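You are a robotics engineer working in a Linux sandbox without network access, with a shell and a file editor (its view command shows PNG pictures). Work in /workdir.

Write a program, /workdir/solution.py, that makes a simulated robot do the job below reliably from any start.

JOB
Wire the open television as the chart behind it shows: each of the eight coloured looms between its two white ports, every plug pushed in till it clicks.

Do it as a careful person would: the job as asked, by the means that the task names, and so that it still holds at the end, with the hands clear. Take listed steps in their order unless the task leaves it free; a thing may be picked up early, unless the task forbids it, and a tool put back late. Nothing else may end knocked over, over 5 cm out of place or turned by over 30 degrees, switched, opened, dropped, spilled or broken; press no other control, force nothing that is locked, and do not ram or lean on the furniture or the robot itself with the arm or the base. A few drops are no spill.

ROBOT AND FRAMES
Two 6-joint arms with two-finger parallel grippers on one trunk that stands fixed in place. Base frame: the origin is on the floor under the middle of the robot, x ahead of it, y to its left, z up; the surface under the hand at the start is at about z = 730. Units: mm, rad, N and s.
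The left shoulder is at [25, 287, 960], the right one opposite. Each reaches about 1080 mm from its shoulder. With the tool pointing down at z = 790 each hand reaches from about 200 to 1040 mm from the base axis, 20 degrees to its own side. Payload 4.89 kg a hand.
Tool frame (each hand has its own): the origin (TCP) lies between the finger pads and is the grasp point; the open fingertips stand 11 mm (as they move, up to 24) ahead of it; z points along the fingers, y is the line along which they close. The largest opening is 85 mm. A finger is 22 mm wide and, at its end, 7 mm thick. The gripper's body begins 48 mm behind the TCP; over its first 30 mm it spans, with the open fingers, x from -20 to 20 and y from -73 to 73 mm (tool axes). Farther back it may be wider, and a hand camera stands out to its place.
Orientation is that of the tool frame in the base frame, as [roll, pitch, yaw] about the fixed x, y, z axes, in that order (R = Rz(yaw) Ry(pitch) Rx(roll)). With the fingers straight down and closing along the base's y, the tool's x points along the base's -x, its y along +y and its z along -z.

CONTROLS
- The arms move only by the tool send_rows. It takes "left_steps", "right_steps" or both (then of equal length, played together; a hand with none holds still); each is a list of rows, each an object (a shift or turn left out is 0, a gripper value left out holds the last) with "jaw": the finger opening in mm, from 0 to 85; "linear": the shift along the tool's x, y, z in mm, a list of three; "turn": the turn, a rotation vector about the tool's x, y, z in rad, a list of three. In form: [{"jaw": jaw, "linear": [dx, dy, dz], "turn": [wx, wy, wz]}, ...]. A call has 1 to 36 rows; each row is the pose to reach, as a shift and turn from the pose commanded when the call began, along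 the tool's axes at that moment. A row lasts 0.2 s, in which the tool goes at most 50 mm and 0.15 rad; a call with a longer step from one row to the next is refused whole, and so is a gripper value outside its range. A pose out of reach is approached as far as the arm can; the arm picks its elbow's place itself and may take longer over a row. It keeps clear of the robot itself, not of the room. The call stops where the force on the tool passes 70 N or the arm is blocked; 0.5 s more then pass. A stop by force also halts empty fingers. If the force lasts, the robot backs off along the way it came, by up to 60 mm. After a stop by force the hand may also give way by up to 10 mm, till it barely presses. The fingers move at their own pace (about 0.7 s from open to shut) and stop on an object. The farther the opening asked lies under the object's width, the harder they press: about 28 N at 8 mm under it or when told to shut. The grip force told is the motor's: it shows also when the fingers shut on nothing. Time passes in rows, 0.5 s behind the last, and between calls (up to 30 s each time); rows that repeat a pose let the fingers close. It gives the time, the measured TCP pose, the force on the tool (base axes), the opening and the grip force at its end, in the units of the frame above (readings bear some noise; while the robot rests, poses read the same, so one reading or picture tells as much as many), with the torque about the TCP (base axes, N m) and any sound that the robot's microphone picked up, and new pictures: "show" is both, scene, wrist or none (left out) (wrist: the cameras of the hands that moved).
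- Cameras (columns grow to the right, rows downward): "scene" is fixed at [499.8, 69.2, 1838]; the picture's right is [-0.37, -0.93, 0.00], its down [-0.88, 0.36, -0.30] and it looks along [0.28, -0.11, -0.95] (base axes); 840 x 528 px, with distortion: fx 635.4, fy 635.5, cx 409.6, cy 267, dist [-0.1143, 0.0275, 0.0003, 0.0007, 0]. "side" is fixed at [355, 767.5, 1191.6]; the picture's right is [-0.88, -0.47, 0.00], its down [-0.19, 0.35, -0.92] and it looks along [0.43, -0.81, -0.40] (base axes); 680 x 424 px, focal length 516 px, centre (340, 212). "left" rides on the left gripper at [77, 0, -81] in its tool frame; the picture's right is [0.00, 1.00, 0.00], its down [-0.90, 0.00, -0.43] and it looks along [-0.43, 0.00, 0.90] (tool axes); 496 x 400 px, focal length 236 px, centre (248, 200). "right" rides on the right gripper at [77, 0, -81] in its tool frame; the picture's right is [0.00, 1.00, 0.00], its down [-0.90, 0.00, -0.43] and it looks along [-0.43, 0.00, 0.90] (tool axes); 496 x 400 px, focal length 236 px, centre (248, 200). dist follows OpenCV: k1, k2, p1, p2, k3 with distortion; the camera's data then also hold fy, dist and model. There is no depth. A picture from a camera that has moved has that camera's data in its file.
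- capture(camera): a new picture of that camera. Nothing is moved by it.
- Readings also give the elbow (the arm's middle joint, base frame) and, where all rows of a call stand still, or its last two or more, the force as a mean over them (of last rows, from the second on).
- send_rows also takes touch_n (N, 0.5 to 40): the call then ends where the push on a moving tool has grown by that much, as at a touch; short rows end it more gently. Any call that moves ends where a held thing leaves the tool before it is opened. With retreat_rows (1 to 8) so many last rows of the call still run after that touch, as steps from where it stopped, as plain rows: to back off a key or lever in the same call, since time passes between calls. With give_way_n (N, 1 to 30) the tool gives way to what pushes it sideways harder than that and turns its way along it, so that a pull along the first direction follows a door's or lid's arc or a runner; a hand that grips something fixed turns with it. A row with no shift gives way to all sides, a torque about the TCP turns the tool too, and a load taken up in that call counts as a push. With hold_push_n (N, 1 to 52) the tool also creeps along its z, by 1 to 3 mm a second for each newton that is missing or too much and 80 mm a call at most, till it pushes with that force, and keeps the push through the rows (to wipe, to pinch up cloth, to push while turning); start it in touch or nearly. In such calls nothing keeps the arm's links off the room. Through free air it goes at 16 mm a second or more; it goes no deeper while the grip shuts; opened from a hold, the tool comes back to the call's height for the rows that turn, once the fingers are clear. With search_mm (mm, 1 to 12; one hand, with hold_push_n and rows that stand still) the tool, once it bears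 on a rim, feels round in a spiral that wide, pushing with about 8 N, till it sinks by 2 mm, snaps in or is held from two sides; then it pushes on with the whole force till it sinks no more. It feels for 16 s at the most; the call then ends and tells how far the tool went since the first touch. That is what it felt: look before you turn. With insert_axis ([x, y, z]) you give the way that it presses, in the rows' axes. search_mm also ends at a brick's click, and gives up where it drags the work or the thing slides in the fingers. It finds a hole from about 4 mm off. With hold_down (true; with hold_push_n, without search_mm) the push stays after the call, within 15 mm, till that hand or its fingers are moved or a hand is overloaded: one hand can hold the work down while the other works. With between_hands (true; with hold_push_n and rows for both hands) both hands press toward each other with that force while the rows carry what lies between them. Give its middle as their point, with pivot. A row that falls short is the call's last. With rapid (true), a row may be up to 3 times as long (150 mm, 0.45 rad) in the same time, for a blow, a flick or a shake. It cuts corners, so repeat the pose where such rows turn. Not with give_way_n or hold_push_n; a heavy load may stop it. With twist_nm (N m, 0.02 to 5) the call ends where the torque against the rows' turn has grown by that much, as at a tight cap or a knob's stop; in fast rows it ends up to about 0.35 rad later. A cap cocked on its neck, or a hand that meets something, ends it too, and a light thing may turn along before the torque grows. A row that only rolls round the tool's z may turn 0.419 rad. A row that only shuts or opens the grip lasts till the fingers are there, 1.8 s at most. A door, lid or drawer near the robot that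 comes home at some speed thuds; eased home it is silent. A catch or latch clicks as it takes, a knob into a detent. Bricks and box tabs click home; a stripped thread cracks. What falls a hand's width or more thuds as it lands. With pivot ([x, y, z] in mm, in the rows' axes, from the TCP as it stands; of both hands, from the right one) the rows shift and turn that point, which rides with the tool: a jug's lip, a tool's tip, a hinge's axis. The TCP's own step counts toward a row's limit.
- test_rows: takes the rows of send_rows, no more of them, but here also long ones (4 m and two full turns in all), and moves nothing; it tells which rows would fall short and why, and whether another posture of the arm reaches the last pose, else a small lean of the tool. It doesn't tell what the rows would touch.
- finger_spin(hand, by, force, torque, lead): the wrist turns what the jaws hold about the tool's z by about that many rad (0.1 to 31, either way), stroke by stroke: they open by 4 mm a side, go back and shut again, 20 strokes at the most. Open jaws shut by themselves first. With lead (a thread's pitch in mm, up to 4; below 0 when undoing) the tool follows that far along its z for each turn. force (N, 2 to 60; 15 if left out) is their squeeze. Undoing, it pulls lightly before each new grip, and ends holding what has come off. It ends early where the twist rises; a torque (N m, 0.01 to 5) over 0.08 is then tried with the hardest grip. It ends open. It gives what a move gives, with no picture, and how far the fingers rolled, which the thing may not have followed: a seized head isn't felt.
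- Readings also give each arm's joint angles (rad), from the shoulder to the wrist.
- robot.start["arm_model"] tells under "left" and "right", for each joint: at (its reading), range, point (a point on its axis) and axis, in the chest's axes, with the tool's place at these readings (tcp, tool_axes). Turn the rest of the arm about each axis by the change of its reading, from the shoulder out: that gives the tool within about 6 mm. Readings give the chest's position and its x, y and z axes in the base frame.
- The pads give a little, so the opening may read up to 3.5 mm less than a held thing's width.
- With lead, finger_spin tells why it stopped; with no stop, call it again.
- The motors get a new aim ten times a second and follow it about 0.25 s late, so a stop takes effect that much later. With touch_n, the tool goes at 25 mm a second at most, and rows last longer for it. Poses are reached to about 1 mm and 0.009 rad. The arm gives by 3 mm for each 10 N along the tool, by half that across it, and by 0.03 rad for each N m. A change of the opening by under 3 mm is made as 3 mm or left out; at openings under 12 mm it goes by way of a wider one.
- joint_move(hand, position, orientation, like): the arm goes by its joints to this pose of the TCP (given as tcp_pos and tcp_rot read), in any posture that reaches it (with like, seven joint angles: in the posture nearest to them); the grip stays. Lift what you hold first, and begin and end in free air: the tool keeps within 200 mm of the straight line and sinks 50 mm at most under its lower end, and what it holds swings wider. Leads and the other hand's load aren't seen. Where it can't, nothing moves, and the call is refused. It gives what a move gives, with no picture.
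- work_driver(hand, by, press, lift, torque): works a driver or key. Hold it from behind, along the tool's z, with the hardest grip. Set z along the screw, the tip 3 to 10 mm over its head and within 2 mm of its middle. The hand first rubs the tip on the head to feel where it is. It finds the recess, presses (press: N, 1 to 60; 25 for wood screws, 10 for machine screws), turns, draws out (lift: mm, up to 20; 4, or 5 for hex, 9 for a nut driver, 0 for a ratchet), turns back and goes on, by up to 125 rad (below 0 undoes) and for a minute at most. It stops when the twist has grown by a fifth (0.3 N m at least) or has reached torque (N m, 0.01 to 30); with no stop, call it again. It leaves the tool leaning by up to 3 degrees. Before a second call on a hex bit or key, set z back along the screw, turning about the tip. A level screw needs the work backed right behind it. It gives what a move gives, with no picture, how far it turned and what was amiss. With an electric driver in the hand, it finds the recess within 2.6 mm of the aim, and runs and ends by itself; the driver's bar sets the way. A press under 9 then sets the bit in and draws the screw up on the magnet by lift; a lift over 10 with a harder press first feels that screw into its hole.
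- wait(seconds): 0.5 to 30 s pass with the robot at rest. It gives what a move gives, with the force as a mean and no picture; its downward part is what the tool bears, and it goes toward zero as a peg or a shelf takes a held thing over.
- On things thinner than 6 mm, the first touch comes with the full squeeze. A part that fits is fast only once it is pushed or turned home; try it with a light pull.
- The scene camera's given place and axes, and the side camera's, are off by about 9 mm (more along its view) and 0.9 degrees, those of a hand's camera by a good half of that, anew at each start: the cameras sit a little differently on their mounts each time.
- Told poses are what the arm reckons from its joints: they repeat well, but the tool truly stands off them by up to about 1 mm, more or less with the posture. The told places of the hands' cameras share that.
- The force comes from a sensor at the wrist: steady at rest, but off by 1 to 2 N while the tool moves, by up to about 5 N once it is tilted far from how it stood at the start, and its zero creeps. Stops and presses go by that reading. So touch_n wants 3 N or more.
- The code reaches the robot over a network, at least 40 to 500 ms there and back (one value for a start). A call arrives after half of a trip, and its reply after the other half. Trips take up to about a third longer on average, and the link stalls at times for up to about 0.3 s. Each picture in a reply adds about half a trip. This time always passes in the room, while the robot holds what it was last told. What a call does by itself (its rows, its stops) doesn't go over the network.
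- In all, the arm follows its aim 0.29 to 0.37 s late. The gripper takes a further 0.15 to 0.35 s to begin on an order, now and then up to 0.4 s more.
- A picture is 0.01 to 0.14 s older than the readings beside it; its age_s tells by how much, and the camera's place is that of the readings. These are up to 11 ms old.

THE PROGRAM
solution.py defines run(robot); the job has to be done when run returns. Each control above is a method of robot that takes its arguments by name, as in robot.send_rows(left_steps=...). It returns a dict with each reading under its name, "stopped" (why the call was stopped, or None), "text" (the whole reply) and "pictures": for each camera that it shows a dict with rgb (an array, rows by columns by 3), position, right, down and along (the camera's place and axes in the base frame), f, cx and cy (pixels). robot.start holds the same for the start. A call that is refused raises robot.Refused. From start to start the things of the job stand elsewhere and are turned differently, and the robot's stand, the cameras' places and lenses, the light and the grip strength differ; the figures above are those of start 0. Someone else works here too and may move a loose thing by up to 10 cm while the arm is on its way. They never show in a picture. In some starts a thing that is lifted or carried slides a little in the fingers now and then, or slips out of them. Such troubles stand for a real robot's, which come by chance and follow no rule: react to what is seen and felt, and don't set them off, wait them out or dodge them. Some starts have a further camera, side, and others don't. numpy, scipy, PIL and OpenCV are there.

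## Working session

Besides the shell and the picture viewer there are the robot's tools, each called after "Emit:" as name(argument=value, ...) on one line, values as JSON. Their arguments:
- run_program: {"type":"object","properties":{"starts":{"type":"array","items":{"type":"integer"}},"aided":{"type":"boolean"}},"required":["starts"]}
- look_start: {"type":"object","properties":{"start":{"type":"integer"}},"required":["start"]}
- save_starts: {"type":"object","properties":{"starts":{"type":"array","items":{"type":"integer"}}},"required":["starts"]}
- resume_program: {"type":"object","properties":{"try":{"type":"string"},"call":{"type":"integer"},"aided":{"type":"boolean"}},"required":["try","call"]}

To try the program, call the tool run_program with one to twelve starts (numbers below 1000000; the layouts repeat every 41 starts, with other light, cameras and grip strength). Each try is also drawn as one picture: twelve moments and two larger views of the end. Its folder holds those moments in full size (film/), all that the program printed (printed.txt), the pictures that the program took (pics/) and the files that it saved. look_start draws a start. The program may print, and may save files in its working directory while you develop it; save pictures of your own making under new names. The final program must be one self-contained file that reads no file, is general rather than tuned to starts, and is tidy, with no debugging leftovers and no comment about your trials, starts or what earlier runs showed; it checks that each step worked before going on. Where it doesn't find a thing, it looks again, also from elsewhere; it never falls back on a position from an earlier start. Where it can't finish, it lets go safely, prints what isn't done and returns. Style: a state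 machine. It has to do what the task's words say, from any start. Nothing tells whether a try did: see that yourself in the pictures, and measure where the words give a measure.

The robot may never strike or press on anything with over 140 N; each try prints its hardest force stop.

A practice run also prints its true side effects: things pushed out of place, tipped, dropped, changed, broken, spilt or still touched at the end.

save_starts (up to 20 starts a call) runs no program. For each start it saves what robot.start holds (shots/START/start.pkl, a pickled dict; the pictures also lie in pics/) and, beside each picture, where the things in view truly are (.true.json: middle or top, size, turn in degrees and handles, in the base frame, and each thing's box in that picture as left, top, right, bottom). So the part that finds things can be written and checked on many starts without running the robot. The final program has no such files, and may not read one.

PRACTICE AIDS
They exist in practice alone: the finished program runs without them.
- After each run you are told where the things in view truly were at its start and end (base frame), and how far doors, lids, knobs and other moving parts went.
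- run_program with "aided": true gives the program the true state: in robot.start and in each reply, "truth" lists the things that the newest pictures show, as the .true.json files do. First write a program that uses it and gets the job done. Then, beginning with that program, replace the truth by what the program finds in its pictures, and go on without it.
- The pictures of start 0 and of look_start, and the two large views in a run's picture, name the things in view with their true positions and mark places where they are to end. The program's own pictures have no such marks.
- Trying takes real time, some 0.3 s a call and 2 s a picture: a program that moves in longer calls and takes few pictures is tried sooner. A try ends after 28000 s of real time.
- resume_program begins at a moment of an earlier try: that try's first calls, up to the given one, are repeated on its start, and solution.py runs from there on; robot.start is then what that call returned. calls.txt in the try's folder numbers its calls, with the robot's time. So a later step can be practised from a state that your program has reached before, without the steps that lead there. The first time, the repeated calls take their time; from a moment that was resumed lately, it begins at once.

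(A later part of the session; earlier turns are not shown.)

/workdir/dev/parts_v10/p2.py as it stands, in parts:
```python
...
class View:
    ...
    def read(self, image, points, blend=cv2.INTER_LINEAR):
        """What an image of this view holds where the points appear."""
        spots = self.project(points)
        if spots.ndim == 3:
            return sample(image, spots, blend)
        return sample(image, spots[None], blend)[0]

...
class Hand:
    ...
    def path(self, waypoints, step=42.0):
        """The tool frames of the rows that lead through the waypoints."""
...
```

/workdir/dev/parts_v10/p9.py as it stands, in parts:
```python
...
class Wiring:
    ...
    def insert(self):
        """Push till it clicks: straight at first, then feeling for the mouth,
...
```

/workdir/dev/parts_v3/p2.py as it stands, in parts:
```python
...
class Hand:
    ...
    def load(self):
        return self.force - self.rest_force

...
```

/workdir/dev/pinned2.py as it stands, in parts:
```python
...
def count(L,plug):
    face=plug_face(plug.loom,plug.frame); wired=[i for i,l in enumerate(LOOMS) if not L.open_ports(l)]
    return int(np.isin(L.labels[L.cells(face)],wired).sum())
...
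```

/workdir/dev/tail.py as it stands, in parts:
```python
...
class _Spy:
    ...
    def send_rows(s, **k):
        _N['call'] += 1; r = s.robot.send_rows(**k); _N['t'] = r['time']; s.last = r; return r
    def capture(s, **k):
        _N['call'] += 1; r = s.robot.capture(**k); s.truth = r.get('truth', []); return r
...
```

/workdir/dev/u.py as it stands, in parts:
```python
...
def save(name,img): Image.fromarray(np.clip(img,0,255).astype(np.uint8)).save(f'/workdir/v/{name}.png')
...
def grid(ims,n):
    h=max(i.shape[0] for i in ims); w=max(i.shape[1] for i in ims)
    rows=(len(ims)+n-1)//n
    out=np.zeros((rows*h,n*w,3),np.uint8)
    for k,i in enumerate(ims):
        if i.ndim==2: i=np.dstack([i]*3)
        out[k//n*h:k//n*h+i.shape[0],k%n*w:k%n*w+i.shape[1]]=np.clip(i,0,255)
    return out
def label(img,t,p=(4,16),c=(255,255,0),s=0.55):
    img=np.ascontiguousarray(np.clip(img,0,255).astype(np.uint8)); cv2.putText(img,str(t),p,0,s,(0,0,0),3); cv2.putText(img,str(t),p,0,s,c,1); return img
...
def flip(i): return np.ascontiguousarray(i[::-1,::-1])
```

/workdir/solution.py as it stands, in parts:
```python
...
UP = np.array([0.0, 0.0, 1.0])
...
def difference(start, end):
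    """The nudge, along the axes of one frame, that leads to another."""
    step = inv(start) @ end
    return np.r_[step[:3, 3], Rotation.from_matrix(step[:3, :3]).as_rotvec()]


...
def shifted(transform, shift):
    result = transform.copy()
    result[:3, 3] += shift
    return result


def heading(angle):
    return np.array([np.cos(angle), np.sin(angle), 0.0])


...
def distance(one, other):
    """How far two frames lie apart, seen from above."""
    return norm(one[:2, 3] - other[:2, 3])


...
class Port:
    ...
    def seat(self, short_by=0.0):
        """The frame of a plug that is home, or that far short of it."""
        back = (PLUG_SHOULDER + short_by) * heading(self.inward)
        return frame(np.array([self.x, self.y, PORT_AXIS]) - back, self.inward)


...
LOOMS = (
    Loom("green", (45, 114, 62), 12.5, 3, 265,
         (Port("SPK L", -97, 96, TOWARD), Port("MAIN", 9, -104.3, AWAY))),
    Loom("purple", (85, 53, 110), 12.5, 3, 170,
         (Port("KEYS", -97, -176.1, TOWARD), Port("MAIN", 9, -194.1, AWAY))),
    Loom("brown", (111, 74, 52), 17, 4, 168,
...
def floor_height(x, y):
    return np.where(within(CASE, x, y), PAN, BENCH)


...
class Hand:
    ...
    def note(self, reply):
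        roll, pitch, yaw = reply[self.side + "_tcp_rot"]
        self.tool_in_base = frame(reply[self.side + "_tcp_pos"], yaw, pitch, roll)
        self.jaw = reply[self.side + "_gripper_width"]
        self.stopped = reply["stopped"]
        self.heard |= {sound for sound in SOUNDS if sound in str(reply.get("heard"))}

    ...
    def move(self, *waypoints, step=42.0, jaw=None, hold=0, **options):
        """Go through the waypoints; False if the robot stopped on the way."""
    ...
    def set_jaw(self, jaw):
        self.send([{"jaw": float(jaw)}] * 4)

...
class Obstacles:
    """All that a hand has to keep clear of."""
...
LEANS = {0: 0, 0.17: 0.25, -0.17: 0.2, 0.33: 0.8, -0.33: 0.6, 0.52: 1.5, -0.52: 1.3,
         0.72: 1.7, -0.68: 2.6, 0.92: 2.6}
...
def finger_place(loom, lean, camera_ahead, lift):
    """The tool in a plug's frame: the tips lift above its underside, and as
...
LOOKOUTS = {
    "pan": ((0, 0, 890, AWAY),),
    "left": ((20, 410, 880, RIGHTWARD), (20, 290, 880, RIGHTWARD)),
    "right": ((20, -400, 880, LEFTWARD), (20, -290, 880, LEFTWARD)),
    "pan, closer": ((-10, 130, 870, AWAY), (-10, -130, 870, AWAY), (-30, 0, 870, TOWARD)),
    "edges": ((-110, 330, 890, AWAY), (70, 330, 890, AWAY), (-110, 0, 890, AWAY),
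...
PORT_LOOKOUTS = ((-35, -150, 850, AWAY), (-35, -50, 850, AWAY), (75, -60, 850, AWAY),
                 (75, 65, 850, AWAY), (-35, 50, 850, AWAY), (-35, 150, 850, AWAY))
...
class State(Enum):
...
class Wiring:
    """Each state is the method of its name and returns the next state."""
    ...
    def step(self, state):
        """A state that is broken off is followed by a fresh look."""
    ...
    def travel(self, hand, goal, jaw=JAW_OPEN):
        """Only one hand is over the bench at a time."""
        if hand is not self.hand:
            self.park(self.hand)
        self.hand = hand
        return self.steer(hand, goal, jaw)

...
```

Emit:
run_program(starts=[40,844992,680457,869553,25595,769269,387331,846669,614853,24984,972761,621163])

```text
start 40: the program ran to its end; ended at 1098 s after 451 calls; force stops 0; side effects: none; picture: runs/034_start40/film.png
truly, at the start (base frame, mm): red loom middle [897.0, 188.0, 734.0]; red plug middle [810.0, 153.0, 735.0], turned 112.0 degrees; red plug middle [985.0, 223.0, 735.0], turned -69.0 degrees; orange loom middle [856.0, -365.0, 732.0]; orange plug middle [762.0, -359.0, 735.0], turned 86.0 degrees; orange plug middle [950.0, -371.0, 735.0], turned -94.0 degrees; pink loom middle [918.0, 210.0, 732.0]; pink plug middle [836.0, 255.0, 735.0], turned 62.0 degrees; pink plug middle [1001.0, 166.0, 735.0], turned -117.0 degrees; brown loom middle [914.0, 332.0, 732.0]; brown plug middle [836.0, 365.0, 735.0], turned 68.0 degrees; brown plug middle [992.0, 300.0, 735.0], turned -112.0 degrees; blue loom middle [739.0, -391.0, 732.0]; blue plug middle [648.0, -370.0, 735.0], turned 77.0 degrees; blue plug middle [831.0, -412.0, 735.0], turned -103.0 degrees; green loom middle [808.0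, 228.0, 733.0]
truly, at the end (base frame, mm): red loom middle [904.0, -104.0, 766.0]; red plug middle [891.0, -36.0, 773.0], turned 0.0 degrees; red plug middle [891.0, -184.0, 773.0], turned 180.0 degrees; orange loom middle [860.0, -111.0, 775.0]; orange plug middle [849.0, -36.0, 773.0], turned 178.0 degrees; orange plug middle [853.0, -184.0, 773.0], turned 179.0 degrees; pink loom middle [774.0, -81.0, 767.0]; pink plug middle [693.0, -75.0, 773.0], turned 90.0 degrees; pink plug middle [809.0, -36.0, 773.0], turned 0.0 degrees; brown loom middle [745.0, 73.0, 767.0]; brown plug middle [787.0, 35.0, 773.0], turned -90.0 degrees; brown plug middle [693.0, 72.0, 773.0], turned 90.0 degrees; blue loom middle [767.0, -135.0, 767.0]; blue plug middle [693.0, -152.0, 773.0], turned 90.0 degrees; blue plug middle [815.0, -184.0, 774.0], turned 180.0 degrees; green loom middle [738.0, -120.0, 766.0]

start 844992: the program ran to its end; ended at 1180 s after 467 calls; force stops 0; side effects: none; picture: runs/034_start844992/film.png
truly, at the start (base frame, mm): red loom middle [882.0, 88.0, 732.0]; red plug middle [789.0, 101.0, 735.0], turned 82.0 degrees; red plug middle [975.0, 75.0, 735.0], turned -98.0 degrees; orange loom middle [805.0, -496.0, 732.0]; orange plug middle [713.0, -518.0, 735.0], turned 103.0 degrees; orange plug middle [896.0, -474.0, 735.0], turned -77.0 degrees; pink loom middle [934.0, 202.0, 734.0]; pink plug middle [845.0, 231.0, 735.0], turned 73.0 degrees; pink plug middle [1023.0, 172.0, 735.0], turned -108.0 degrees; brown loom middle [963.0, 294.0, 732.0]; brown plug middle [880.0, 308.0, 735.0], turned 81.0 degrees; brown plug middle [1046.0, 280.0, 735.0], turned -99.0 degrees; blue loom middle [797.0, -412.0, 732.0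]; blue plug middle [702.0, -413.0, 735.0], turned 91.0 degrees; blue plug middle [891.0, -411.0, 735.0], turned -89.0 degrees; green loom middle [930.0, 199.0, 732.0]
truly, at the end (base frame, mm): red loom middle [955.0, -154.0, 767.0]; red plug middle [941.0, -234.0, 773.0], turned 180.0 degrees; red plug middle [941.0, -86.0, 774.0], turned 0.0 degrees; orange loom middle [914.0, -154.0, 767.0]; orange plug middle [903.0, -234.0, 774.0], turned 180.0 degrees; orange plug middle [899.0, -86.0, 773.0], turned 0.0 degrees; pink loom middle [821.0, -122.0, 767.0]; pink plug middle [743.0, -125.0, 773.0], turned 90.0 degrees; pink plug middle [859.0, -86.0, 773.0], turned 0.0 degrees; brown loom middle [773.0, 9.0, 769.0]; brown plug middle [837.0, -15.0, 773.0], turned -90.0 degrees; brown plug middle [743.0, 22.0, 773.0], turned 90.0 degrees; blue loom middle [817.0, -185.0, 767.0]; blue plug middle [743.0, -202.0, 773.0], turned 90.0 degrees; blue plug middle [865.0, -234.0, 774.0], turned 180.0 degrees; green loom middle [790.0, -168.0, 767.0]

start 680457: the program ran to its end; ended at 955 s after 410 calls; force stops 0; side effects: none; picture: runs/034_start680457/film.png
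truly, at the start (base frame, mm): red loom middle [789.0, 207.0, 732.0]; red plug middle [699.0, 180.0, 735.0], turned 106.0 degrees; red plug middle [879.0, 233.0, 735.0], turned -74.0 degrees; orange loom middle [758.0, -470.0, 732.0]; orange plug middle [669.0, -499.0, 735.0], turned 108.0 degrees; orange plug middle [847.0, -440.0, 735.0], turned -72.0 degrees; pink loom middle [857.0, 235.0, 733.0]; pink plug middle [785.0, 175.0, 735.0], turned 127.0 degrees; pink plug middle [935.0, 289.0, 735.0], turned -53.0 degrees; brown loom middle [770.0, 392.0, 732.0]; brown plug middle [685.0, 396.0, 735.0], turned 87.0 degrees; brown plug middle [854.0, 387.0, 735.0], turned -93.0 degrees; blue loom middle [844.0, -347.0, 732.0]; blue plug middle [751.0, -334.0, 735.0], turned 82.0 degrees; blue plug middle [938.0, -360.0, 735.0], turned -98.0 degrees; green loom middle [862.0, 304.0, 732.0]
truly, at the end (base frame, mm): red loom middle [904.0, -54.0, 767.0]; red plug middle [891.0, -134.0, 773.0], turned 180.0 degrees; red plug middle [891.0, 14.0, 773.0], turned 0.0 degrees; orange loom middle [864.0, -54.0, 767.0]; orange plug middle [849.0, 14.0, 773.0], turned 0.0 degrees; orange plug middle [853.0, -134.0, 774.0], turned 180.0 degrees; pink loom middle [775.0, -34.0, 769.0]; pink plug middle [809.0, 14.0, 773.0], turned 0.0 degrees; pink plug middle [693.0, -25.0, 773.0], turned 89.0 degrees; brown loom middle [745.0, 123.0, 767.0]; brown plug middle [693.0, 122.0, 773.0], turned 90.0 degrees; brown plug middle [787.0, 85.0, 773.0], turned -90.0 degrees; blue loom middle [767.0, -85.0, 767.0]; blue plug middle [693.0, -102.0, 773.0], turned 90.0 degrees; blue plug middle [815.0, -134.0, 774.0], turned 180.0 degrees; green loom middle [740.0, -68.0, 765.0]

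start 869553: the program ran to its end; ended at 1133 s after 452 calls; force stops 0; side effects: none; picture: runs/034_start869553/film.png
truly, at the start (base frame, mm): red loom middle [870.0, 205.0, 732.0]; red plug middle [776.0, 197.0, 735.0], turned 95.0 degrees; red plug middle [963.0, 213.0, 735.0], turned -85.0 degrees; orange loom middle [760.0, -466.0, 732.0]; orange plug middle [669.0, -445.0, 735.0], turned 77.0 degrees; orange plug middle [852.0, -486.0, 735.0], turned -103.0 degrees; pink loom middle [887.0, 292.0, 732.0]; pink plug middle [793.0, 292.0, 735.0], turned 90.0 degrees; pink plug middle [981.0, 291.0, 735.0], turned -90.0 degrees; brown loom middle [819.0, 398.0, 732.0]; brown plug middle [744.0, 437.0, 735.0], turned 63.0 degrees; brown plug middle [894.0, 359.0, 735.0], turned -117.0 degrees; blue loom middle [843.0, -354.0, 732.0]; blue plug middle [749.0, -363.0, 735.0], turned 93.0 degrees; blue plug middle [937.0, -342.0, 735.0], turned -83.0 degrees; green loom middle [792.0, 254.0, 732.0]
truly, at the end (base frame, mm): red loom middle [905.0, -54.0, 766.0]; red plug middle [891.0, 14.0, 774.0], turned 0.0 degrees; red plug middle [891.0, -134.0, 773.0], turned 179.0 degrees; orange loom middle [864.0, -54.0, 767.0]; orange plug middle [853.0, -134.0, 774.0], turned 180.0 degrees; orange plug middle [849.0, 14.0, 773.0], turned 0.0 degrees; pink loom middle [775.0, -31.0, 767.0]; pink plug middle [693.0, -25.0, 773.0], turned 90.0 degrees; pink plug middle [809.0, 14.0, 773.0], turned 0.0 degrees; brown loom middle [745.0, 123.0, 767.0]; brown plug middle [787.0, 85.0, 773.0], turned -90.0 degrees; brown plug middle [693.0, 122.0, 773.0], turned 90.0 degrees; blue loom middle [767.0, -85.0, 767.0]; blue plug middle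 [693.0, -102.0, 773.0], turned 90.0 degrees; blue plug middle [815.0, -134.0, 773.0], turned 180.0 degrees; green loom middle [741.0, -68.0, 766.0]

start 25595: the program ran to its end; ended at 1204 s after 466 calls; force stops 0; side effects: none; picture: runs/034_start25595/film.png
truly, at the start (base frame, mm): red loom middle [958.0, 136.0, 732.0]; red plug middle [871.0, 98.0, 735.0], turned 113.0 degrees; red plug middle [1044.0, 172.0, 735.0], turned -67.0 degrees; orange loom middle [824.0, -549.0, 732.0]; orange plug middle [732.0, -528.0, 735.0], turned 77.0 degrees; orange plug middle [915.0, -570.0, 735.0], turned -103.0 degrees; pink loom middle [808.0, 225.0, 732.0]; pink plug middle [716.0, 205.0, 735.0], turned 102.0 degrees; pink plug middle [900.0, 245.0, 735.0], turned -78.0 degrees; brown loom middle [966.0, 301.0, 732.0]; brown plug middle [884.0, 323.0, 735.0], turned 75.0 degrees; brown plug middle [1047.0, 278.0, 735.0], turned -105.0 degrees; blue loom middle [907.0, -455.0, 732.0]; blue plug middle [813.0, -466.0, 735.0], turned 97.0 degrees; blue plug middle [1000.0, -444.0, 735.0], turned -83.0 degrees; green loom middle [824.0, 152.0, 732.0]
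truly, at the end (base frame, mm): red loom middle [956.0, -154.0, 767.0]; red plug middle [941.0, -234.0, 773.0], turned 180.0 degrees; red plug middle [941.0, -86.0, 774.0], turned 1.0 degrees; orange loom middle [914.0, -153.0, 767.0]; orange plug middle [899.0, -86.0, 773.0], turned 0.0 degrees; orange plug middle [903.0, -234.0, 774.0], turned 180.0 degrees; pink loom middle [825.0, -131.0, 767.0]; pink plug middle [859.0, -86.0, 773.0], turned 0.0 degrees; pink plug middle [743.0, -125.0, 773.0], turned 90.0 degrees; brown loom middle [794.0, 23.0, 767.0]; brown plug middle [837.0, -15.0, 773.0], turned -90.0 degrees; brown plug middle [743.0, 22.0, 773.0], turned 89.0 degrees; blue loom middle [817.0, -185.0, 767.0]; blue plug middle [865.0, -234.0, 774.0], turned 180.0 degrees; blue plug middle [743.0, -202.0, 773.0], turned 90.0 degrees; green loom middle [790.0, -168.0, 766.0]

start 769269: the program ran to its end; ended at 1120 s after 472 calls; force stops 0; side effects: none; picture: runs/034_start769269/film.png
truly, at the start (base frame, mm): red loom middle [743.0, 195.0, 732.0]; red plug middle [649.0, 199.0, 735.0], turned 87.0 degrees; red plug middle [837.0, 188.0, 735.0], turned -93.0 degrees; orange loom middle [893.0, -364.0, 732.0]; orange plug middle [812.0, -316.0, 735.0], turned 61.0 degrees; orange plug middle [973.0, -414.0, 735.0], turned -123.0 degrees; pink loom middle [916.0, 263.0, 732.0]; pink plug middle [836.0, 214.0, 735.0], turned 122.0 degrees; pink plug middle [999.0, 308.0, 735.0], turned -65.0 degrees; brown loom middle [844.0, 376.0, 732.0]; brown plug middle [760.0, 375.0, 735.0], turned 91.0 degrees; brown plug middle [929.0, 377.0, 735.0], turned -89.0 degrees; blue loom middle [850.0, -310.0, 732.0]; blue plug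 middle [756.0, -306.0, 735.0], turned 88.0 degrees; blue plug middle [944.0, -313.0, 735.0], turned -92.0 degrees; green loom middle [765.0, 271.0, 733.0]
truly, at the end (base frame, mm): red loom middle [905.0, -54.0, 766.0]; red plug middle [891.0, 14.0, 773.0], turned 0.0 degrees; red plug middle [891.0, -134.0, 773.0], turned 180.0 degrees; orange loom middle [864.0, -54.0, 767.0]; orange plug middle [849.0, 14.0, 773.0], turned 0.0 degrees; orange plug middle [853.0, -134.0, 773.0], turned 180.0 degrees; pink loom middle [775.0, -30.0, 768.0]; pink plug middle [809.0, 14.0, 774.0], turned 0.0 degrees; pink plug middle [693.0, -25.0, 773.0], turned 90.0 degrees; brown loom middle [745.0, 123.0, 767.0]; brown plug middle [693.0, 122.0, 774.0], turned 90.0 degrees; brown plug middle [787.0, 85.0, 773.0], turned -90.0 degrees; blue loom middle [767.0, -85.0, 767.0]; blue plug middle [815.0, -134.0, 774.0], turned 180.0 degrees; blue plug middle [693.0, -102.0, 773.0], turned 90.0 degrees; green loom middle [740.0, -68.0, 766.0]

start 387331: the program ran to its end; ended at 1030 s after 419 calls; force stops 0; side effects: none; picture: runs/034_start387331/film.png
truly, at the start (base frame, mm): red loom middle [849.0, 212.0, 734.0]; red plug middle [758.0, 238.0, 735.0], turned 73.0 degrees; red plug middle [940.0, 190.0, 735.0], turned -102.0 degrees; orange loom middle [887.0, -455.0, 732.0]; orange plug middle [793.0, -459.0, 735.0], turned 93.0 degrees; orange plug middle [982.0, -451.0, 735.0], turned -87.0 degrees; pink loom middle [770.0, 285.0, 732.0]; pink plug middle [676.0, 284.0, 735.0], turned 91.0 degrees; pink plug middle [864.0, 287.0, 735.0], turned -89.0 degrees; brown loom middle [846.0, 339.0, 732.0]; brown plug middle [762.0, 344.0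, 735.0], turned 86.0 degrees; brown plug middle [930.0, 333.0, 735.0], turned -94.0 degrees; blue loom middle [750.0, -315.0, 732.0]; blue plug middle [656.0, -305.0, 735.0], turned 84.0 degrees; blue plug middle [843.0, -325.0, 735.0], turned -96.0 degrees; green loom middle [839.0, 203.0, 732.0]
truly, at the end (base frame, mm): red loom middle [904.0, -54.0, 767.0]; red plug middle [891.0, 14.0, 774.0], turned 0.0 degrees; red plug middle [891.0, -134.0, 773.0], turned 180.0 degrees; orange loom middle [864.0, -54.0, 767.0]; orange plug middle [853.0, -134.0, 774.0], turned 180.0 degrees; orange plug middle [849.0, 14.0, 774.0], turned 0.0 degrees; pink loom middle [775.0, -31.0, 767.0]; pink plug middle [693.0, -25.0, 773.0], turned 89.0 degrees; pink plug middle [809.0, 14.0, 773.0], turned 0.0 degrees; brown loom middle [744.0, 122.0, 767.0]; brown plug middle [787.0, 85.0, 773.0], turned -90.0 degrees; brown plug middle [693.0, 122.0, 773.0], turned 90.0 degrees; blue loom middle [767.0, -85.0, 767.0]; blue plug middle [693.0, -102.0, 773.0], turned 90.0 degrees; blue plug middle [815.0, -134.0, 774.0], turned 179.0 degrees; green loom middle [742.0, -68.0, 765.0]

start 846669: the program ran to its end; ended at 1022 s after 402 calls; force stops 0; side effects: none; picture: runs/034_start846669/film.png
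truly, at the start (base frame, mm): red loom middle [727.0, 198.0, 732.0]; red plug middle [633.0, 193.0, 735.0], turned 93.0 degrees; red plug middle [821.0, 203.0, 735.0], turned -87.0 degrees; orange loom middle [883.0, -429.0, 732.0]; orange plug middle [796.0, -466.0, 735.0], turned 113.0 degrees; orange plug middle [969.0, -393.0, 735.0], turned -67.0 degrees; pink loom middle [863.0, 276.0, 732.0]; pink plug middle [774.0, 305.0, 735.0], turned 72.0 degrees; pink plug middle [952.0, 246.0, 735.0], turned -108.0 degrees; brown loom middle [729.0, 326.0, 733.0]; brown plug middle [659.0, 279.0, 735.0], turned 124.0 degrees; brown plug middle [799.0, 373.0, 735.0], turned -56.0 degrees; blue loom middle [787.0, -361.0, 732.0]; blue plug middle [694.0, -348.0, 735.0], turned 82.0 degrees; blue plug middle [880.0, -374.0, 735.0], turned -98.0 degrees; green loom middle [745.0, 289.0, 733.0]
truly, at the end (base frame, mm): red loom middle [904.0, -54.0, 767.0]; red plug middle [891.0, -134.0, 773.0], turned 180.0 degrees; red plug middle [891.0, 14.0, 773.0], turned 0.0 degrees; orange loom middle [865.0, -54.0, 767.0]; orange plug middle [853.0, -134.0, 774.0], turned 180.0 degrees; orange plug middle [849.0, 14.0, 773.0], turned 0.0 degrees; pink loom middle [774.0, -31.0, 767.0]; pink plug middle [693.0, -25.0, 773.0], turned 90.0 degrees; pink plug middle [809.0, 14.0, 773.0], turned 0.0 degrees; brown loom middle [741.0, 109.0, 767.0]; brown plug middle [787.0, 85.0, 773.0], turned -90.0 degrees; brown plug middle [693.0, 122.0, 773.0], turned 90.0 degrees; blue loom middle [767.0, -85.0, 767.0]; blue plug middle [693.0, -102.0, 773.0], turned 90.0 degrees; blue plug middle [815.0, -134.0, 774.0], turned 180.0 degrees; green loom middle [740.0, -68.0, 765.0]

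start 614853: the program ran to its end; ended at 1084 s after 455 calls; force stops 0; side effects: none; picture: runs/034_start614853/film.png
truly, at the start (base frame, mm): red loom middle [739.0, 215.0, 732.0]; red plug middle [645.0, 212.0, 735.0], turned 92.0 degrees; red plug middle [833.0, 217.0, 735.0], turned -88.0 degrees; orange loom middle [829.0, -384.0, 734.0]; orange plug middle [747.0, -430.0, 735.0], turned 120.0 degrees; orange plug middle [912.0, -339.0, 735.0], turned -62.0 degrees; pink loom middle [913.0, 340.0, 732.0]; pink plug middle [819.0, 333.0, 735.0], turned 94.0 degrees; pink plug middle [1007.0, 346.0, 735.0], turned -86.0 degrees; brown loom middle [910.0, 398.0, 732.0]; brown plug middle [828.0, 376.0, 735.0], turned 104.0 degrees; brown plug middle [992.0, 418.0, 735.0], turned -76.0 degrees; blue loom middle [891.0, -353.0, 732.0]; blue plug middle [810.0, -305.0, 735.0], turned 59.0 degrees; blue plug middle [972.0, -401.0, 735.0], turned -121.0 degrees; green loom middle [884.0, 253.0, 732.0]
truly, at the end (base frame, mm): red loom middle [904.0, -54.0, 767.0]; red plug middle [891.0, -134.0, 773.0], turned 180.0 degrees; red plug middle [891.0, 14.0, 774.0], turned 0.0 degrees; orange loom middle [861.0, -62.0, 776.0]; orange plug middle [849.0, 14.0, 774.0], turned 178.0 degrees; orange plug middle [853.0, -134.0, 774.0], turned 178.0 degrees; pink loom middle [774.0, -31.0, 767.0]; pink plug middle [693.0, -25.0, 773.0], turned 90.0 degrees; pink plug middle [809.0, 14.0, 773.0], turned 0.0 degrees; brown loom middle [745.0, 123.0, 767.0]; brown plug middle [787.0, 85.0, 773.0], turned -90.0 degrees; brown plug middle [693.0, 122.0, 773.0], turned 90.0 degrees; blue loom middle [767.0, -85.0, 767.0]; blue plug middle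 [693.0, -102.0, 773.0], turned 90.0 degrees; blue plug middle [815.0, -134.0, 773.0], turned 180.0 degrees; green loom middle [736.0, -71.0, 766.0]

start 24984: the program ran to its end; ended at 1215 s after 494 calls; force stops 0; side effects: none; picture: runs/034_start24984/film.png
truly, at the start (base frame, mm): red loom middle [952.0, 135.0, 732.0]; red plug middle [858.0, 125.0, 735.0], turned 96.0 degrees; red plug middle [1045.0, 145.0, 735.0], turned -84.0 degrees; orange loom middle [774.0, -532.0, 732.0]; orange plug middle [683.0, -555.0, 735.0], turned 105.0 degrees; orange plug middle [865.0, -507.0, 735.0], turned -75.0 degrees; pink loom middle [830.0, 215.0, 733.0]; pink plug middle [740.0, 190.0, 737.0], turned 105.0 degrees; pink plug middle [921.0, 242.0, 735.0], turned -74.0 degrees; brown loom middle [795.0, 366.0, 732.0]; brown plug middle [729.0, 314.0, 735.0], turned 128.0 degrees; brown plug middle [862.0, 417.0, 735.0], turned -52.0 degrees; blue loom middle [945.0, -378.0, 732.0]; blue plug middle [852.0, -393.0, 735.0], turned 99.0 degrees; blue plug middle [1038.0, -363.0, 735.0], turned -81.0 degrees; green loom middle [806.0, 184.0, 732.0]
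truly, at the end (base frame, mm): red loom middle [955.0, -104.0, 766.0]; red plug middle [941.0, -184.0, 773.0], turned 180.0 degrees; red plug middle [941.0, -36.0, 774.0], turned 0.0 degrees; orange loom middle [913.0, -104.0, 767.0]; orange plug middle [899.0, -36.0, 773.0], turned 0.0 degrees; orange plug middle [903.0, -184.0, 774.0], turned 180.0 degrees; pink loom middle [824.0, -83.0, 766.0]; pink plug middle [743.0, -75.0, 773.0], turned 90.0 degrees; pink plug middle [859.0, -36.0, 773.0], turned 0.0 degrees; brown loom middle [790.0, 57.0, 768.0]; brown plug middle [837.0, 35.0, 773.0], turned -89.0 degrees; brown plug middle [743.0, 72.0, 773.0], turned 90.0 degrees; blue loom middle [817.0, -135.0, 767.0]; blue plug middle [865.0, -184.0, 773.0], turned 180.0 degrees; blue plug middle [743.0, -152.0, 773.0], turned 90.0 degrees; green loom middle [791.0, -118.0, 767.0]

start 972761: the program ran to its end; ended at 1067 s after 472 calls; force stops 0; side effects: none; picture: runs/034_start972761/film.png
truly, at the start (base frame, mm): red loom middle [720.0, 177.0, 732.0]; red plug middle [626.0, 170.0, 735.0], turned 94.0 degrees; red plug middle [814.0, 183.0, 735.0], turned -86.0 degrees; orange loom middle [762.0, -475.0, 732.0]; orange plug middle [669.0, -491.0, 735.0], turned 100.0 degrees; orange plug middle [855.0, -459.0, 735.0], turned -80.0 degrees; pink loom middle [868.0, 336.0, 732.0]; pink plug middle [774.0, 330.0, 735.0], turned 94.0 degrees; pink plug middle [962.0, 343.0, 735.0], turned -86.0 degrees; brown loom middle [699.0, 404.0, 732.0]; brown plug middle [619.0, 433.0, 735.0], turned 70.0 degrees; brown plug middle [778.0, 376.0, 735.0], turned -110.0 degrees; blue loom middle [790.0, -318.0, 732.0]; blue plug middle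 [696.0, -324.0, 735.0], turned 94.0 degrees; blue plug middle [884.0, -312.0, 735.0], turned -86.0 degrees; green loom middle [801.0, 302.0, 732.0]
truly, at the end (base frame, mm): red loom middle [905.0, -54.0, 766.0]; red plug middle [891.0, 14.0, 773.0], turned 0.0 degrees; red plug middle [891.0, -134.0, 773.0], turned 180.0 degrees; orange loom middle [864.0, -54.0, 767.0]; orange plug middle [849.0, 14.0, 774.0], turned 0.0 degrees; orange plug middle [853.0, -134.0, 774.0], turned 180.0 degrees; pink loom middle [775.0, -31.0, 768.0]; pink plug middle [693.0, -25.0, 773.0], turned 90.0 degrees; pink plug middle [809.0, 14.0, 773.0], turned 0.0 degrees; brown loom middle [745.0, 123.0, 767.0]; brown plug middle [693.0, 122.0, 773.0], turned 90.0 degrees; brown plug middle [787.0, 85.0, 773.0], turned -90.0 degrees; blue loom middle [767.0, -85.0, 767.0]; blue plug middle [815.0, -134.0, 773.0], turned 180.0 degrees; blue plug middle [693.0, -102.0, 773.0], turned 90.0 degrees; green loom middle [742.0, -67.0, 765.0]

start 621163: the program ran to its end; ended at 938 s after 402 calls; force stops 0; side effects: none; picture: runs/034_start621163/film.png
truly, at the start (base frame, mm): red loom middle [761.0, 222.0, 732.0]; red plug middle [667.0, 223.0, 735.0], turned 89.0 degrees; red plug middle [855.0, 221.0, 735.0], turned -91.0 degrees; orange loom middle [806.0, -438.0, 732.0]; orange plug middle [712.0, -434.0, 735.0], turned 88.0 degrees; orange plug middle [899.0, -442.0, 735.0], turned -92.0 degrees; pink loom middle [753.0, 317.0, 732.0]; pink plug middle [659.0, 319.0, 735.0], turned 88.0 degrees; pink plug middle [847.0, 312.0, 735.0], turned -93.0 degrees; brown loom middle [694.0, 301.0, 733.0]; brown plug middle [609.0, 298.0, 735.0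], turned 91.0 degrees; brown plug middle [778.0, 303.0, 737.0], turned -88.0 degrees; blue loom middle [769.0, -321.0, 732.0]; blue plug middle [675.0, -313.0, 735.0], turned 85.0 degrees; blue plug middle [863.0, -328.0, 735.0], turned -95.0 degrees; green loom middle [852.0, 302.0, 732.0]
truly, at the end (base frame, mm): red loom middle [905.0, -54.0, 766.0]; red plug middle [891.0, 14.0, 773.0], turned 0.0 degrees; red plug middle [891.0, -134.0, 773.0], turned 180.0 degrees; orange loom middle [864.0, -54.0, 767.0]; orange plug middle [849.0, 14.0, 773.0], turned 0.0 degrees; orange plug middle [853.0, -134.0, 774.0], turned 180.0 degrees; pink loom middle [774.0, -30.0, 767.0]; pink plug middle [693.0, -25.0, 773.0], turned 89.0 degrees; pink plug middle [809.0, 14.0, 773.0], turned 1.0 degrees; brown loom middle [745.0, 123.0, 767.0]; brown plug middle [787.0, 85.0, 773.0], turned -90.0 degrees; brown plug middle [693.0, 122.0, 773.0], turned 90.0 degrees; blue loom middle [767.0, -85.0, 767.0]; blue plug middle [693.0, -102.0, 773.0], turned 90.0 degrees; blue plug middle [815.0, -134.0, 774.0], turned 180.0 degrees; green loom middle [739.0, -69.0, 765.0]
```

```bash
cd /workdir/dev; cat > last6.py <<'E'
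# last6.py run start... : the last six pictures of each try
import sys,glob,cv2,numpy as np
sys.path.insert(0,'/workdir/dev')
from u import *
from PIL import Image
run=int(sys.argv[1]); ims=[]; pick=[int(c) for c in sys.argv[2]]
for st in sys.argv[3:]:
    fs=sorted(glob.glob(f'/workdir/runs/{run:03d}_start{st}/pics/*.png'),key=lambda f:int(f.split('/')[-1].split('_')[0]))[-6:]
    for i in pick:
        im=np.array(Image.open(fs[i]).convert('RGB')); ims.append(label(flip(np.uint8((im/255)**.8*255)),st+' '+fs[i].split('/')[-1][:-4]))
save('vs',grid(ims,3))
E
python last6.py 34 431 40 614853; cat ../runs/034_start40/printed.txt ../runs/034_start614853/printed.txt; ls ../runs/034_start40
```

```text
calls.txt
film
film.png
pics
printed.txt
solution.py
```

View /workdir/v/vs.png

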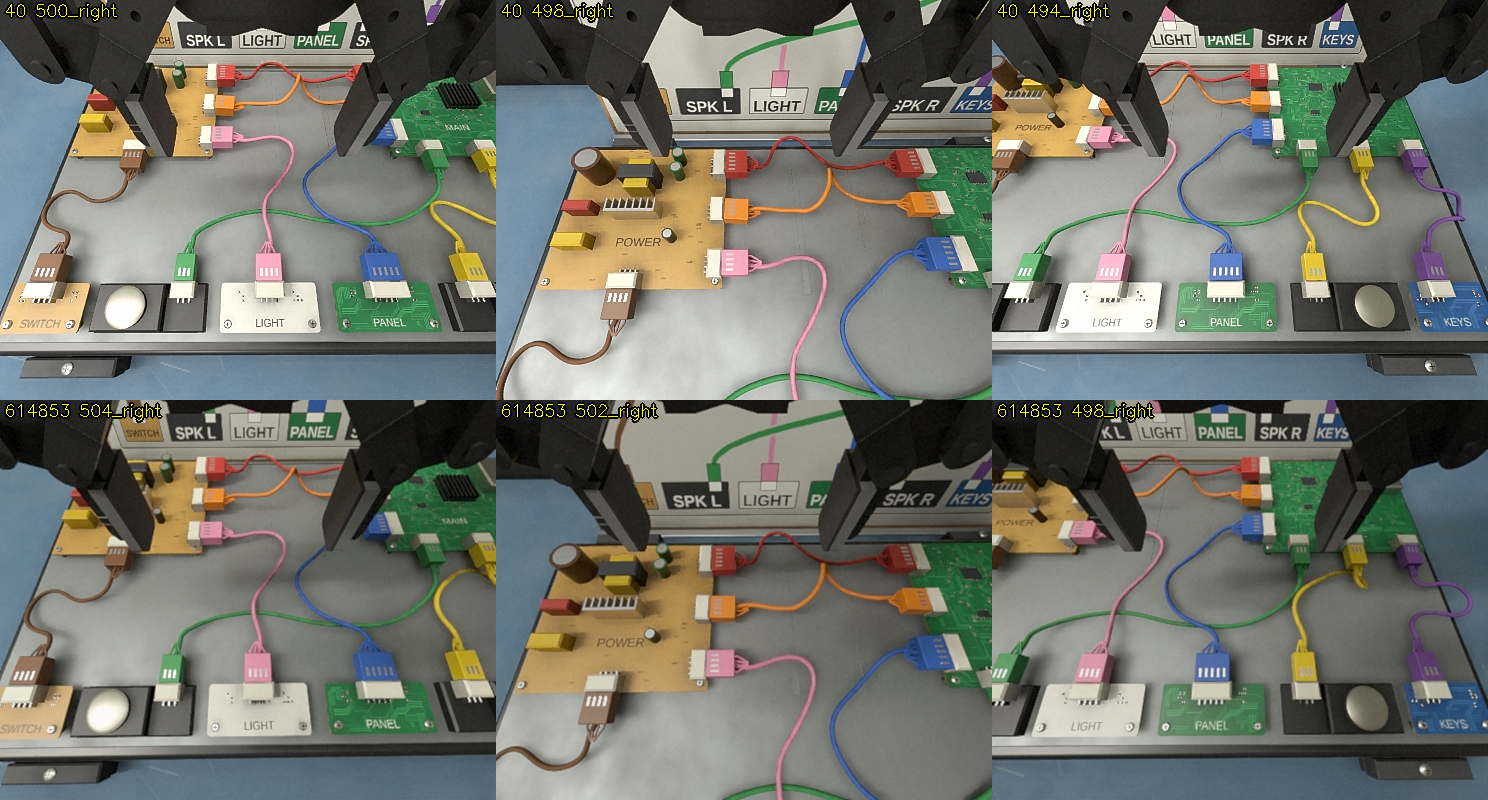

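```bash
cd /workdir/runs; awk '{$1="";$2="";$3=""; print}' 034_*/calls.txt | sed 's/[0-9.]\+/N/g' | sort | uniq -c | sort -rn | head; ls 034_start40/pics | wc -l; cat 034_start40/pics/500_right.json | head -c 600; echo; for d in 034_*; do echo -n "$d printed: $(wc -c < $d/printed.txt); "; done; tail -3 034_start40/calls.txt
```

```text
   3800    send_rows
   1562    capture
272
{"position": [671.0, -64.0, 932.1], "right": [0.0019, 1.0, -0.0025], "down": [0.9023, -0.0006, 0.4312], "along": [0.4312, -0.003, -0.9023], "f": 235.9, "cx": 248.0, "cy": 200.0, "age_s": 0.087}
034_start24984 printed: 0; 034_start25595 printed: 0; 034_start387331 printed: 0; 034_start40 printed: 0; 034_start614853 printed: 0; 034_start621163 printed: 0; 034_start680457 printed: 0; 034_start769269 printed: 0; 034_start844992 printed: 0; 034_start846669 printed: 0; 034_start869553 printed: 0; 034_start972761 printed: 0; 449 1092.5 s send_rows
450 1092.8 s capture
451 1097.5 s send_rows
```

```bash
cd /workdir/dev; cat > flips.py <<'E'
import glob,pickle,os,re,numpy as np
for d in sorted(glob.glob('/workdir/runs/0[123]*_start*')):
    fs=sorted(glob.glob(d+'/v*_VERIFY.pkl'))[-6:]
    if not fs or not os.path.exists(d+'/cal.pkl'): continue
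    B=pickle.load(open(d+'/cal.pkl','rb'))[0]; seen={}
    for f in fs:
        for t in pickle.load(open(f,'rb'))['truth']:
            if t['name'].endswith('plug'):
                p=B[:3,:3]@t['centre']+B[:3,3]
                want=90 if p[0]<-80 else -90 if p[1]>140 else 0 if p[1]>0 else 180
                if abs(p[2]-773.5)<1.5 and abs((t.get('yaw',0)-want+180)%360-180)>150: seen[t['name'],tuple(np.round(p[:2]))]=t
    if seen: print(os.path.basename(d),re.findall(r'END seated \d+',open(d+'/log.txt').read()),[(k[0],[int(x) for x in k[1]],v.get('yaw'),v.get('tilt')) for k,v in seen.items()])
E
python flips.py
```

```text
020_start46 ['END seated 16'] [('pink plug', [-91, 40], -90.0, 91), ('pink plug', [25, 79], -180.0, 90)]
020_start50 ['END seated 16'] [('orange plug', [65, 79], -179.0, 87)]
020_start55 ['END seated 16'] [('blue plug', [-91, -38], -93.0, 90)]
030_start91 ['END seated 13'] [('red plug', [107, 79], 179.0, 90)]
```

```bash
cd /workdir/dev; cp ../solution.py final_v10.py; cat > seq.py <<'E'
# seq.py run : what happened in tidy tries, from where their pictures were taken
import sys,glob,json,os,re,numpy as np
exec(open('/workdir/dev/final_v10.py').read())
for d in sorted(glob.glob(f'/workdir/runs/{int(sys.argv[1]):03d}_start*'),key=os.path.getmtime):
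    fs=sorted([f for f in glob.glob(d+'/pics/*.json') if 'true' not in f and not os.path.basename(f).startswith('000')],key=lambda f:int(os.path.basename(f).split('_')[0]))
    T=[]
    for f in fs:
        j=json.load(open(f)); dn,al=np.array(j['down']),np.array(j['along']); x=-.9026*dn-.4305*al; z=-.4305*dn+.9026*al
        T.append((np.array(j['position'])-77*x+81*z,z))
    org=np.mean([T[-6+i][0][:2]-PORT_LOOKOUTS[i][:2] for i in range(6)],axis=0); s=''
    for p,z in T:
        p=p-np.r_[org,0]; k='.'
        for name,c in (('pan','P'),('left','L'),('right','R'),('pan, closer','c'),('edges','e')):
            if any(norm(p-l[:3])<6 for l in LOOKOUTS[name]): k=c
        if any(norm(p-l[:3])<6 for l in PORT_LOOKOUTS): k='V'
        tip=p+19*z
        if k=='.' and tip[2]-floor_height(*tip[:2])<16: k='g'
        elif k=='.' and tip[2]<796 and any(norm(tip[:2]-port.seat(18)[:2,3])<18 for l in LOOMS for port in l.ports): k='a'
        s+=k
    print(os.path.basename(d),org.round(),'grips',s.count('g'),'full re-surveys',len(re.findall('PLLRR',s)),'verifies',s.count('V')/6,'\n   ',s[11:])
E
python seq.py 34
cat parts/p?.py > ../solution.py; cat >> ../solution.py <<'E'


def run(robot):
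    w, state = Wiring(robot), State.FIND_SET
    while state is not State.SURVEY:
        state = w.step(state)
    w.layout.seated = {p for l in LOOMS for p in l.ports}
    loom = LOOMS[6]
    for port in loom.ports:
        w.layout.seated.discard(port)
        ob = Obstacles(w.layout)
        cost, hand, tool = min(((LEANS[lean] + ob.cost(h, port.seat() @ finger_place(loom, lean, a, 0), 23), h, port.seat() @ finger_place(loom, lean, a, 0))
                                for h in w.hands for lean in LEANS for a in (False, True)), key=lambda o: o[0])
        w.travel(hand, shifted(tool, 40 * UP), 25); hand.move(tool, touch_n=5, hold=1); hand.set_jaw(0)
        print(port.name, 'jaw', hand.jaw); start = hand.tool
        for k in range(14):
            change = difference(hand.tool, shifted(hand.tool, -1.0 * heading(port.inward)))
            r = robot.send_rows(**{hand.side + '_steps': [{'linear': change[:3].tolist()}] * 3}); hand.note(r)
            print('  back %.1f' % distance(start, hand.tool), 'F', np.round(r[hand.side + '_contact_force'], 1), r.get('heard') or '')
            if r.get('heard'): break
        hand.set_jaw(24); hand.move(shifted(hand.tool, 45 * UP))
E
```

```text
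034_start621163 [784. -65.] grips 16 full re-surveys 0 verifies 1.0 
    RRPLL..gaPLL..gaP..gaPRR..gaP..gaPLL..gaP..gaPRR..gaP..gaPLL..gaP..gaPLL..gaP..gaPRR..gaP..gaPRR..gaPVVVVVV
034_start680457 [784. -66.] grips 16 full re-surveys 0 verifies 1.0 
    RRPLL..gaPLL..gaP..gaPRR..gaP..gaPLL..gaP..gaaPRR..gaP..gaPLL..gaP..gaPLL..gaP..gaPRR..gaP..gaPRR..gaPVVVVVV
034_start846669 [784. -65.] grips 16 full re-surveys 0 verifies 1.0 
    RRPLL..gaPLL..gaP..gaPLL..gaP..gaPRR..gaP..gaPRR..gaP..gaPLL..gaP..gaPLL..gaP..gaPRR..gaP..gaPRR..gaPVVVVVV
034_start387331 [784. -64.] grips 16 full re-surveys 0 verifies 1.0 
    RRPLL..gaPLL..gaP..gaPLL..gaPccc....gaaPRR..gaP..gaPRR..gaP..gaPLL..gaP..gaPLL..gaP..gaPRR..gaP..gaPRR..gaPVVVVVV
034_start972761 [783. -65.] grips 16 full re-surveys 0 verifies 1.0 
    RRPLL..gaPLL..gaP..gaPRR..gaP..gaPLL..gaP..gaPRR..gaP..gaPLL..gaP..PLL..PLL....PLL..PLL..gaPLL..gaP..gaPRR..gaP..gaPRR..gaPVVVVVV
034_start769269 [784. -64.] grips 16 full re-surveys 1 verifies 1.0 
    RRPLL..gaPLL..gaP..gaPRR..gaP..gaPLLccc..gaP..gaPRR..gaP..gaPLLcccPLLRRccceeeee..gaP..gaPLL..gaP..gaPRR..gaP..PRR..gaPRR..gaPVVVVVV
034_start40 [ 783. -114.] grips 16 full re-surveys 0 verifies 1.0 
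    RRPLL..gaPLL..gaP..gaPRR..gaP..gaPLL..gaP..gaPRR..gaP..gaPLL..gaP..gaPLL..gaP..RR....gaPRR....P..P..gaP..gaPRR..gaPVVVVVV
034_start614853 [784. -65.] grips 16 full re-surveys 0 verifies 1.0 
    RRPLL..gaPLL..gaP..gaPRR..gaP..gaPLL..gaP..gaPRR..gaP..gaPLL..gaP..gaPLL..gaP..LL..gaPRR..P..P....P..gaP..gaPRR..gaPVVVVVV
034_start869553 [784. -64.] grips 16 full re-surveys 0 verifies 1.0 
    RRPLL..gaPLL..gaP..RR..PRR..gaPRR..P..gaP..gaPLL..gaP..gaPRR..gaP..gaPLL..gaP..gaPLL..gaP..gaPRR..gaP..gaPRR..gaPVVVVVV
034_start844992 [ 834. -166.] grips 18 full re-surveys 0 verifies 1.0 
    RRPLL..gPLL..gaP..gaP..gaPLL..gaP..gaPLL..gaP..gaPRR..gaP..gaPLL..gaP..gPRR..gaPRR..gaP..gaPRR..gaP..RR..PRR..gaPRR..gaPVVVVVV
034_start25595 [ 834. -165.] grips 18 full re-surveys 0 verifies 1.0 
    RRPLL..gPLL..gaP..gaP..gaPLL..gaP..gaPRR..gaP..gaPLL..gaaP..gPRR..gaPRR..gaP..gaaPLL..gaP..gaPRR..gaaP..gaPRR..gaPVVVVVV
034_start24984 [ 834. -115.] grips 18 full re-surveys 0 verifies 1.0 
    RRPLL..PLL..gPLL..gaP..gaP..gaPLL..gaP..gaPLL..gaP..gaPRR..gaP..gaPLL..P..gaP..gaaPRR....gaP..gaP..gaPRR..gaP..gaPRR..gaPVVVVVV
```

Emit:
resume_program(try="034_start40", call=451)

```text
start 40: the program crashed; ended at 1098 s after 0 calls; force stops 0; side effects: none; picture: runs/035_start40/film.png
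truly, at the start (base frame, mm): red loom middle [897.0, 188.0, 734.0]; red plug middle [810.0, 153.0, 735.0], turned 112.0 degrees; red plug middle [985.0, 223.0, 735.0], turned -69.0 degrees; orange loom middle [856.0, -365.0, 732.0]; orange plug middle [762.0, -359.0, 735.0], turned 86.0 degrees; orange plug middle [950.0, -371.0, 735.0], turned -94.0 degrees; pink loom middle [918.0, 210.0, 732.0]; pink plug middle [836.0, 255.0, 735.0], turned 62.0 degrees; pink plug middle [1001.0, 166.0, 735.0], turned -117.0 degrees; brown loom middle [914.0, 332.0, 732.0]; brown plug middle [836.0, 365.0, 735.0], turned 68.0 degrees; brown plug middle [992.0, 300.0, 735.0], turned -112.0 degrees; blue loom middle [739.0, -391.0, 732.0]; blue plug middle [648.0, -370.0, 735.0], turned 77.0 degrees; blue plug middle [831.0, -412.0, 735.0], turned -103.0 degrees; green loom middle [808.0, 228.0, 733.0]
truly, at the end (base frame, mm): red loom middle [904.0, -104.0, 766.0]; red plug middle [891.0, -36.0, 773.0], turned 0.0 degrees; red plug middle [891.0, -184.0, 773.0], turned 180.0 degrees; orange loom middle [860.0, -111.0, 775.0]; orange plug middle [849.0, -36.0, 773.0], turned 178.0 degrees; orange plug middle [853.0, -184.0, 773.0], turned 179.0 degrees; pink loom middle [774.0, -81.0, 767.0]; pink plug middle [693.0, -75.0, 773.0], turned 90.0 degrees; pink plug middle [809.0, -36.0, 773.0], turned 0.0 degrees; brown loom middle [745.0, 73.0, 767.0]; brown plug middle [787.0, 35.0, 773.0], turned -90.0 degrees; brown plug middle [693.0, 72.0, 773.0], turned 90.0 degrees; blue loom middle [767.0, -135.0, 767.0]; blue plug middle [693.0, -152.0, 773.0], turned 90.0 degrees; blue plug middle [815.0, -184.0, 774.0], turned 180.0 degrees; green loom middle [738.0, -120.0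, 766.0]
Traceback (most recent call last):
  File "solution.py", line 2310, in run
    w, state = Wiring(robot), State.FIND_SET
               ~~~~~~^^^^^^^
  File "solution.py", line 1934, in __init__
    self.hands = [Hand(robot, "left"), Hand(robot, "right")]
                  ~~~~^^^^^^^^^^^^^^^
  File "solution.py", line 330, in __init__
    picture = robot.start["pictures"][side]
              ~~~~~~~~~~~~~~~~~~~~~~~^^^^^^
KeyError: 'left'
```

```bash
cd /workdir; cp dev/final_v10.py solution.py; md5sum solution.py
```

```text
080041c0b3680e44197faa188e3a17e9  solution.py
```

```bash
cd /workdir/dev; md5sum ../solution.py final_v10.py; grep -n "def load" -A4 u.py; cp final_v10.py ../solution.py; cat >> ../solution.py <<'E'


def run(robot):
    import pickle, glob
    old = pickle.load(open(sorted(glob.glob('/workdir/shots/*/start.pkl'))[0], 'rb'))
    start = dict(robot.start); start.setdefault('arm_model', old['arm_model']); start.setdefault('chest position', old['chest position'])
    start['pictures'] = {s: robot.capture(camera=s)['pictures'][s] for s in ('left', 'right')}
    robot.start = start
    w, state = Wiring(robot), State.FIND_SET
    while state not in (State.SURVEY, State.FINISH):
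        state = w.step(state)
    w.layout.seated = {p for l in LOOMS for p in l.ports}
    loom = LOOMS[6]
    for port in loom.ports:
        w.layout.seated.discard(port)
        ob = Obstacles(w.layout)
        cost, hand, tool = min(((LEANS[lean] + ob.cost(h, port.seat() @ finger_place(loom, lean, a, 0), 23), h, port.seat() @ finger_place(loom, lean, a, 0))
                                for h in w.hands for lean in LEANS for a in (False, True)), key=lambda o: o[0])
        w.travel(hand, shifted(tool, 40 * UP), 25); hand.move(tool, touch_n=5, hold=1); hand.set_jaw(0)
        print(port.name, 'jaw', hand.jaw); begin = hand.tool; linear = (-1.0 * heading(port.inward) @ begin[:3, :3]).tolist()
        for k in range(14):
            r = robot.send_rows(**{hand.side + '_steps': [{'linear': linear}] * 3}); hand.note(r)
            print('  back %.1f' % distance(begin, hand.tool), 'F', np.round(r[hand.side + '_contact_force'], 1), r.get('heard') or '')
            if r.get('heard'): break
        hand.set_jaw(24); hand.move(shifted(hand.tool, 45 * UP))
E
ls /workdir/shots | head -3
```

```text
080041c0b3680e44197faa188e3a17e9  ../solution.py
080041c0b3680e44197faa188e3a17e9  final_v10.py
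3:def load(s): return pickle.load(open(f'/workdir/shots/{s}/start.pkl','rb'))
4-def save(name,img): Image.fromarray(np.clip(img,0,255).astype(np.uint8)).save(f'/workdir/v/{name}.png')
5-def up(img,k,it=cv2.INTER_CUBIC): return cv2.resize(img,None,fx=k,fy=k,interpolation=it)
6-def grid(ims,n):
7-    h=max(i.shape[0] for i in ims); w=max(i.shape[1] for i in ims)
0
1
10
```

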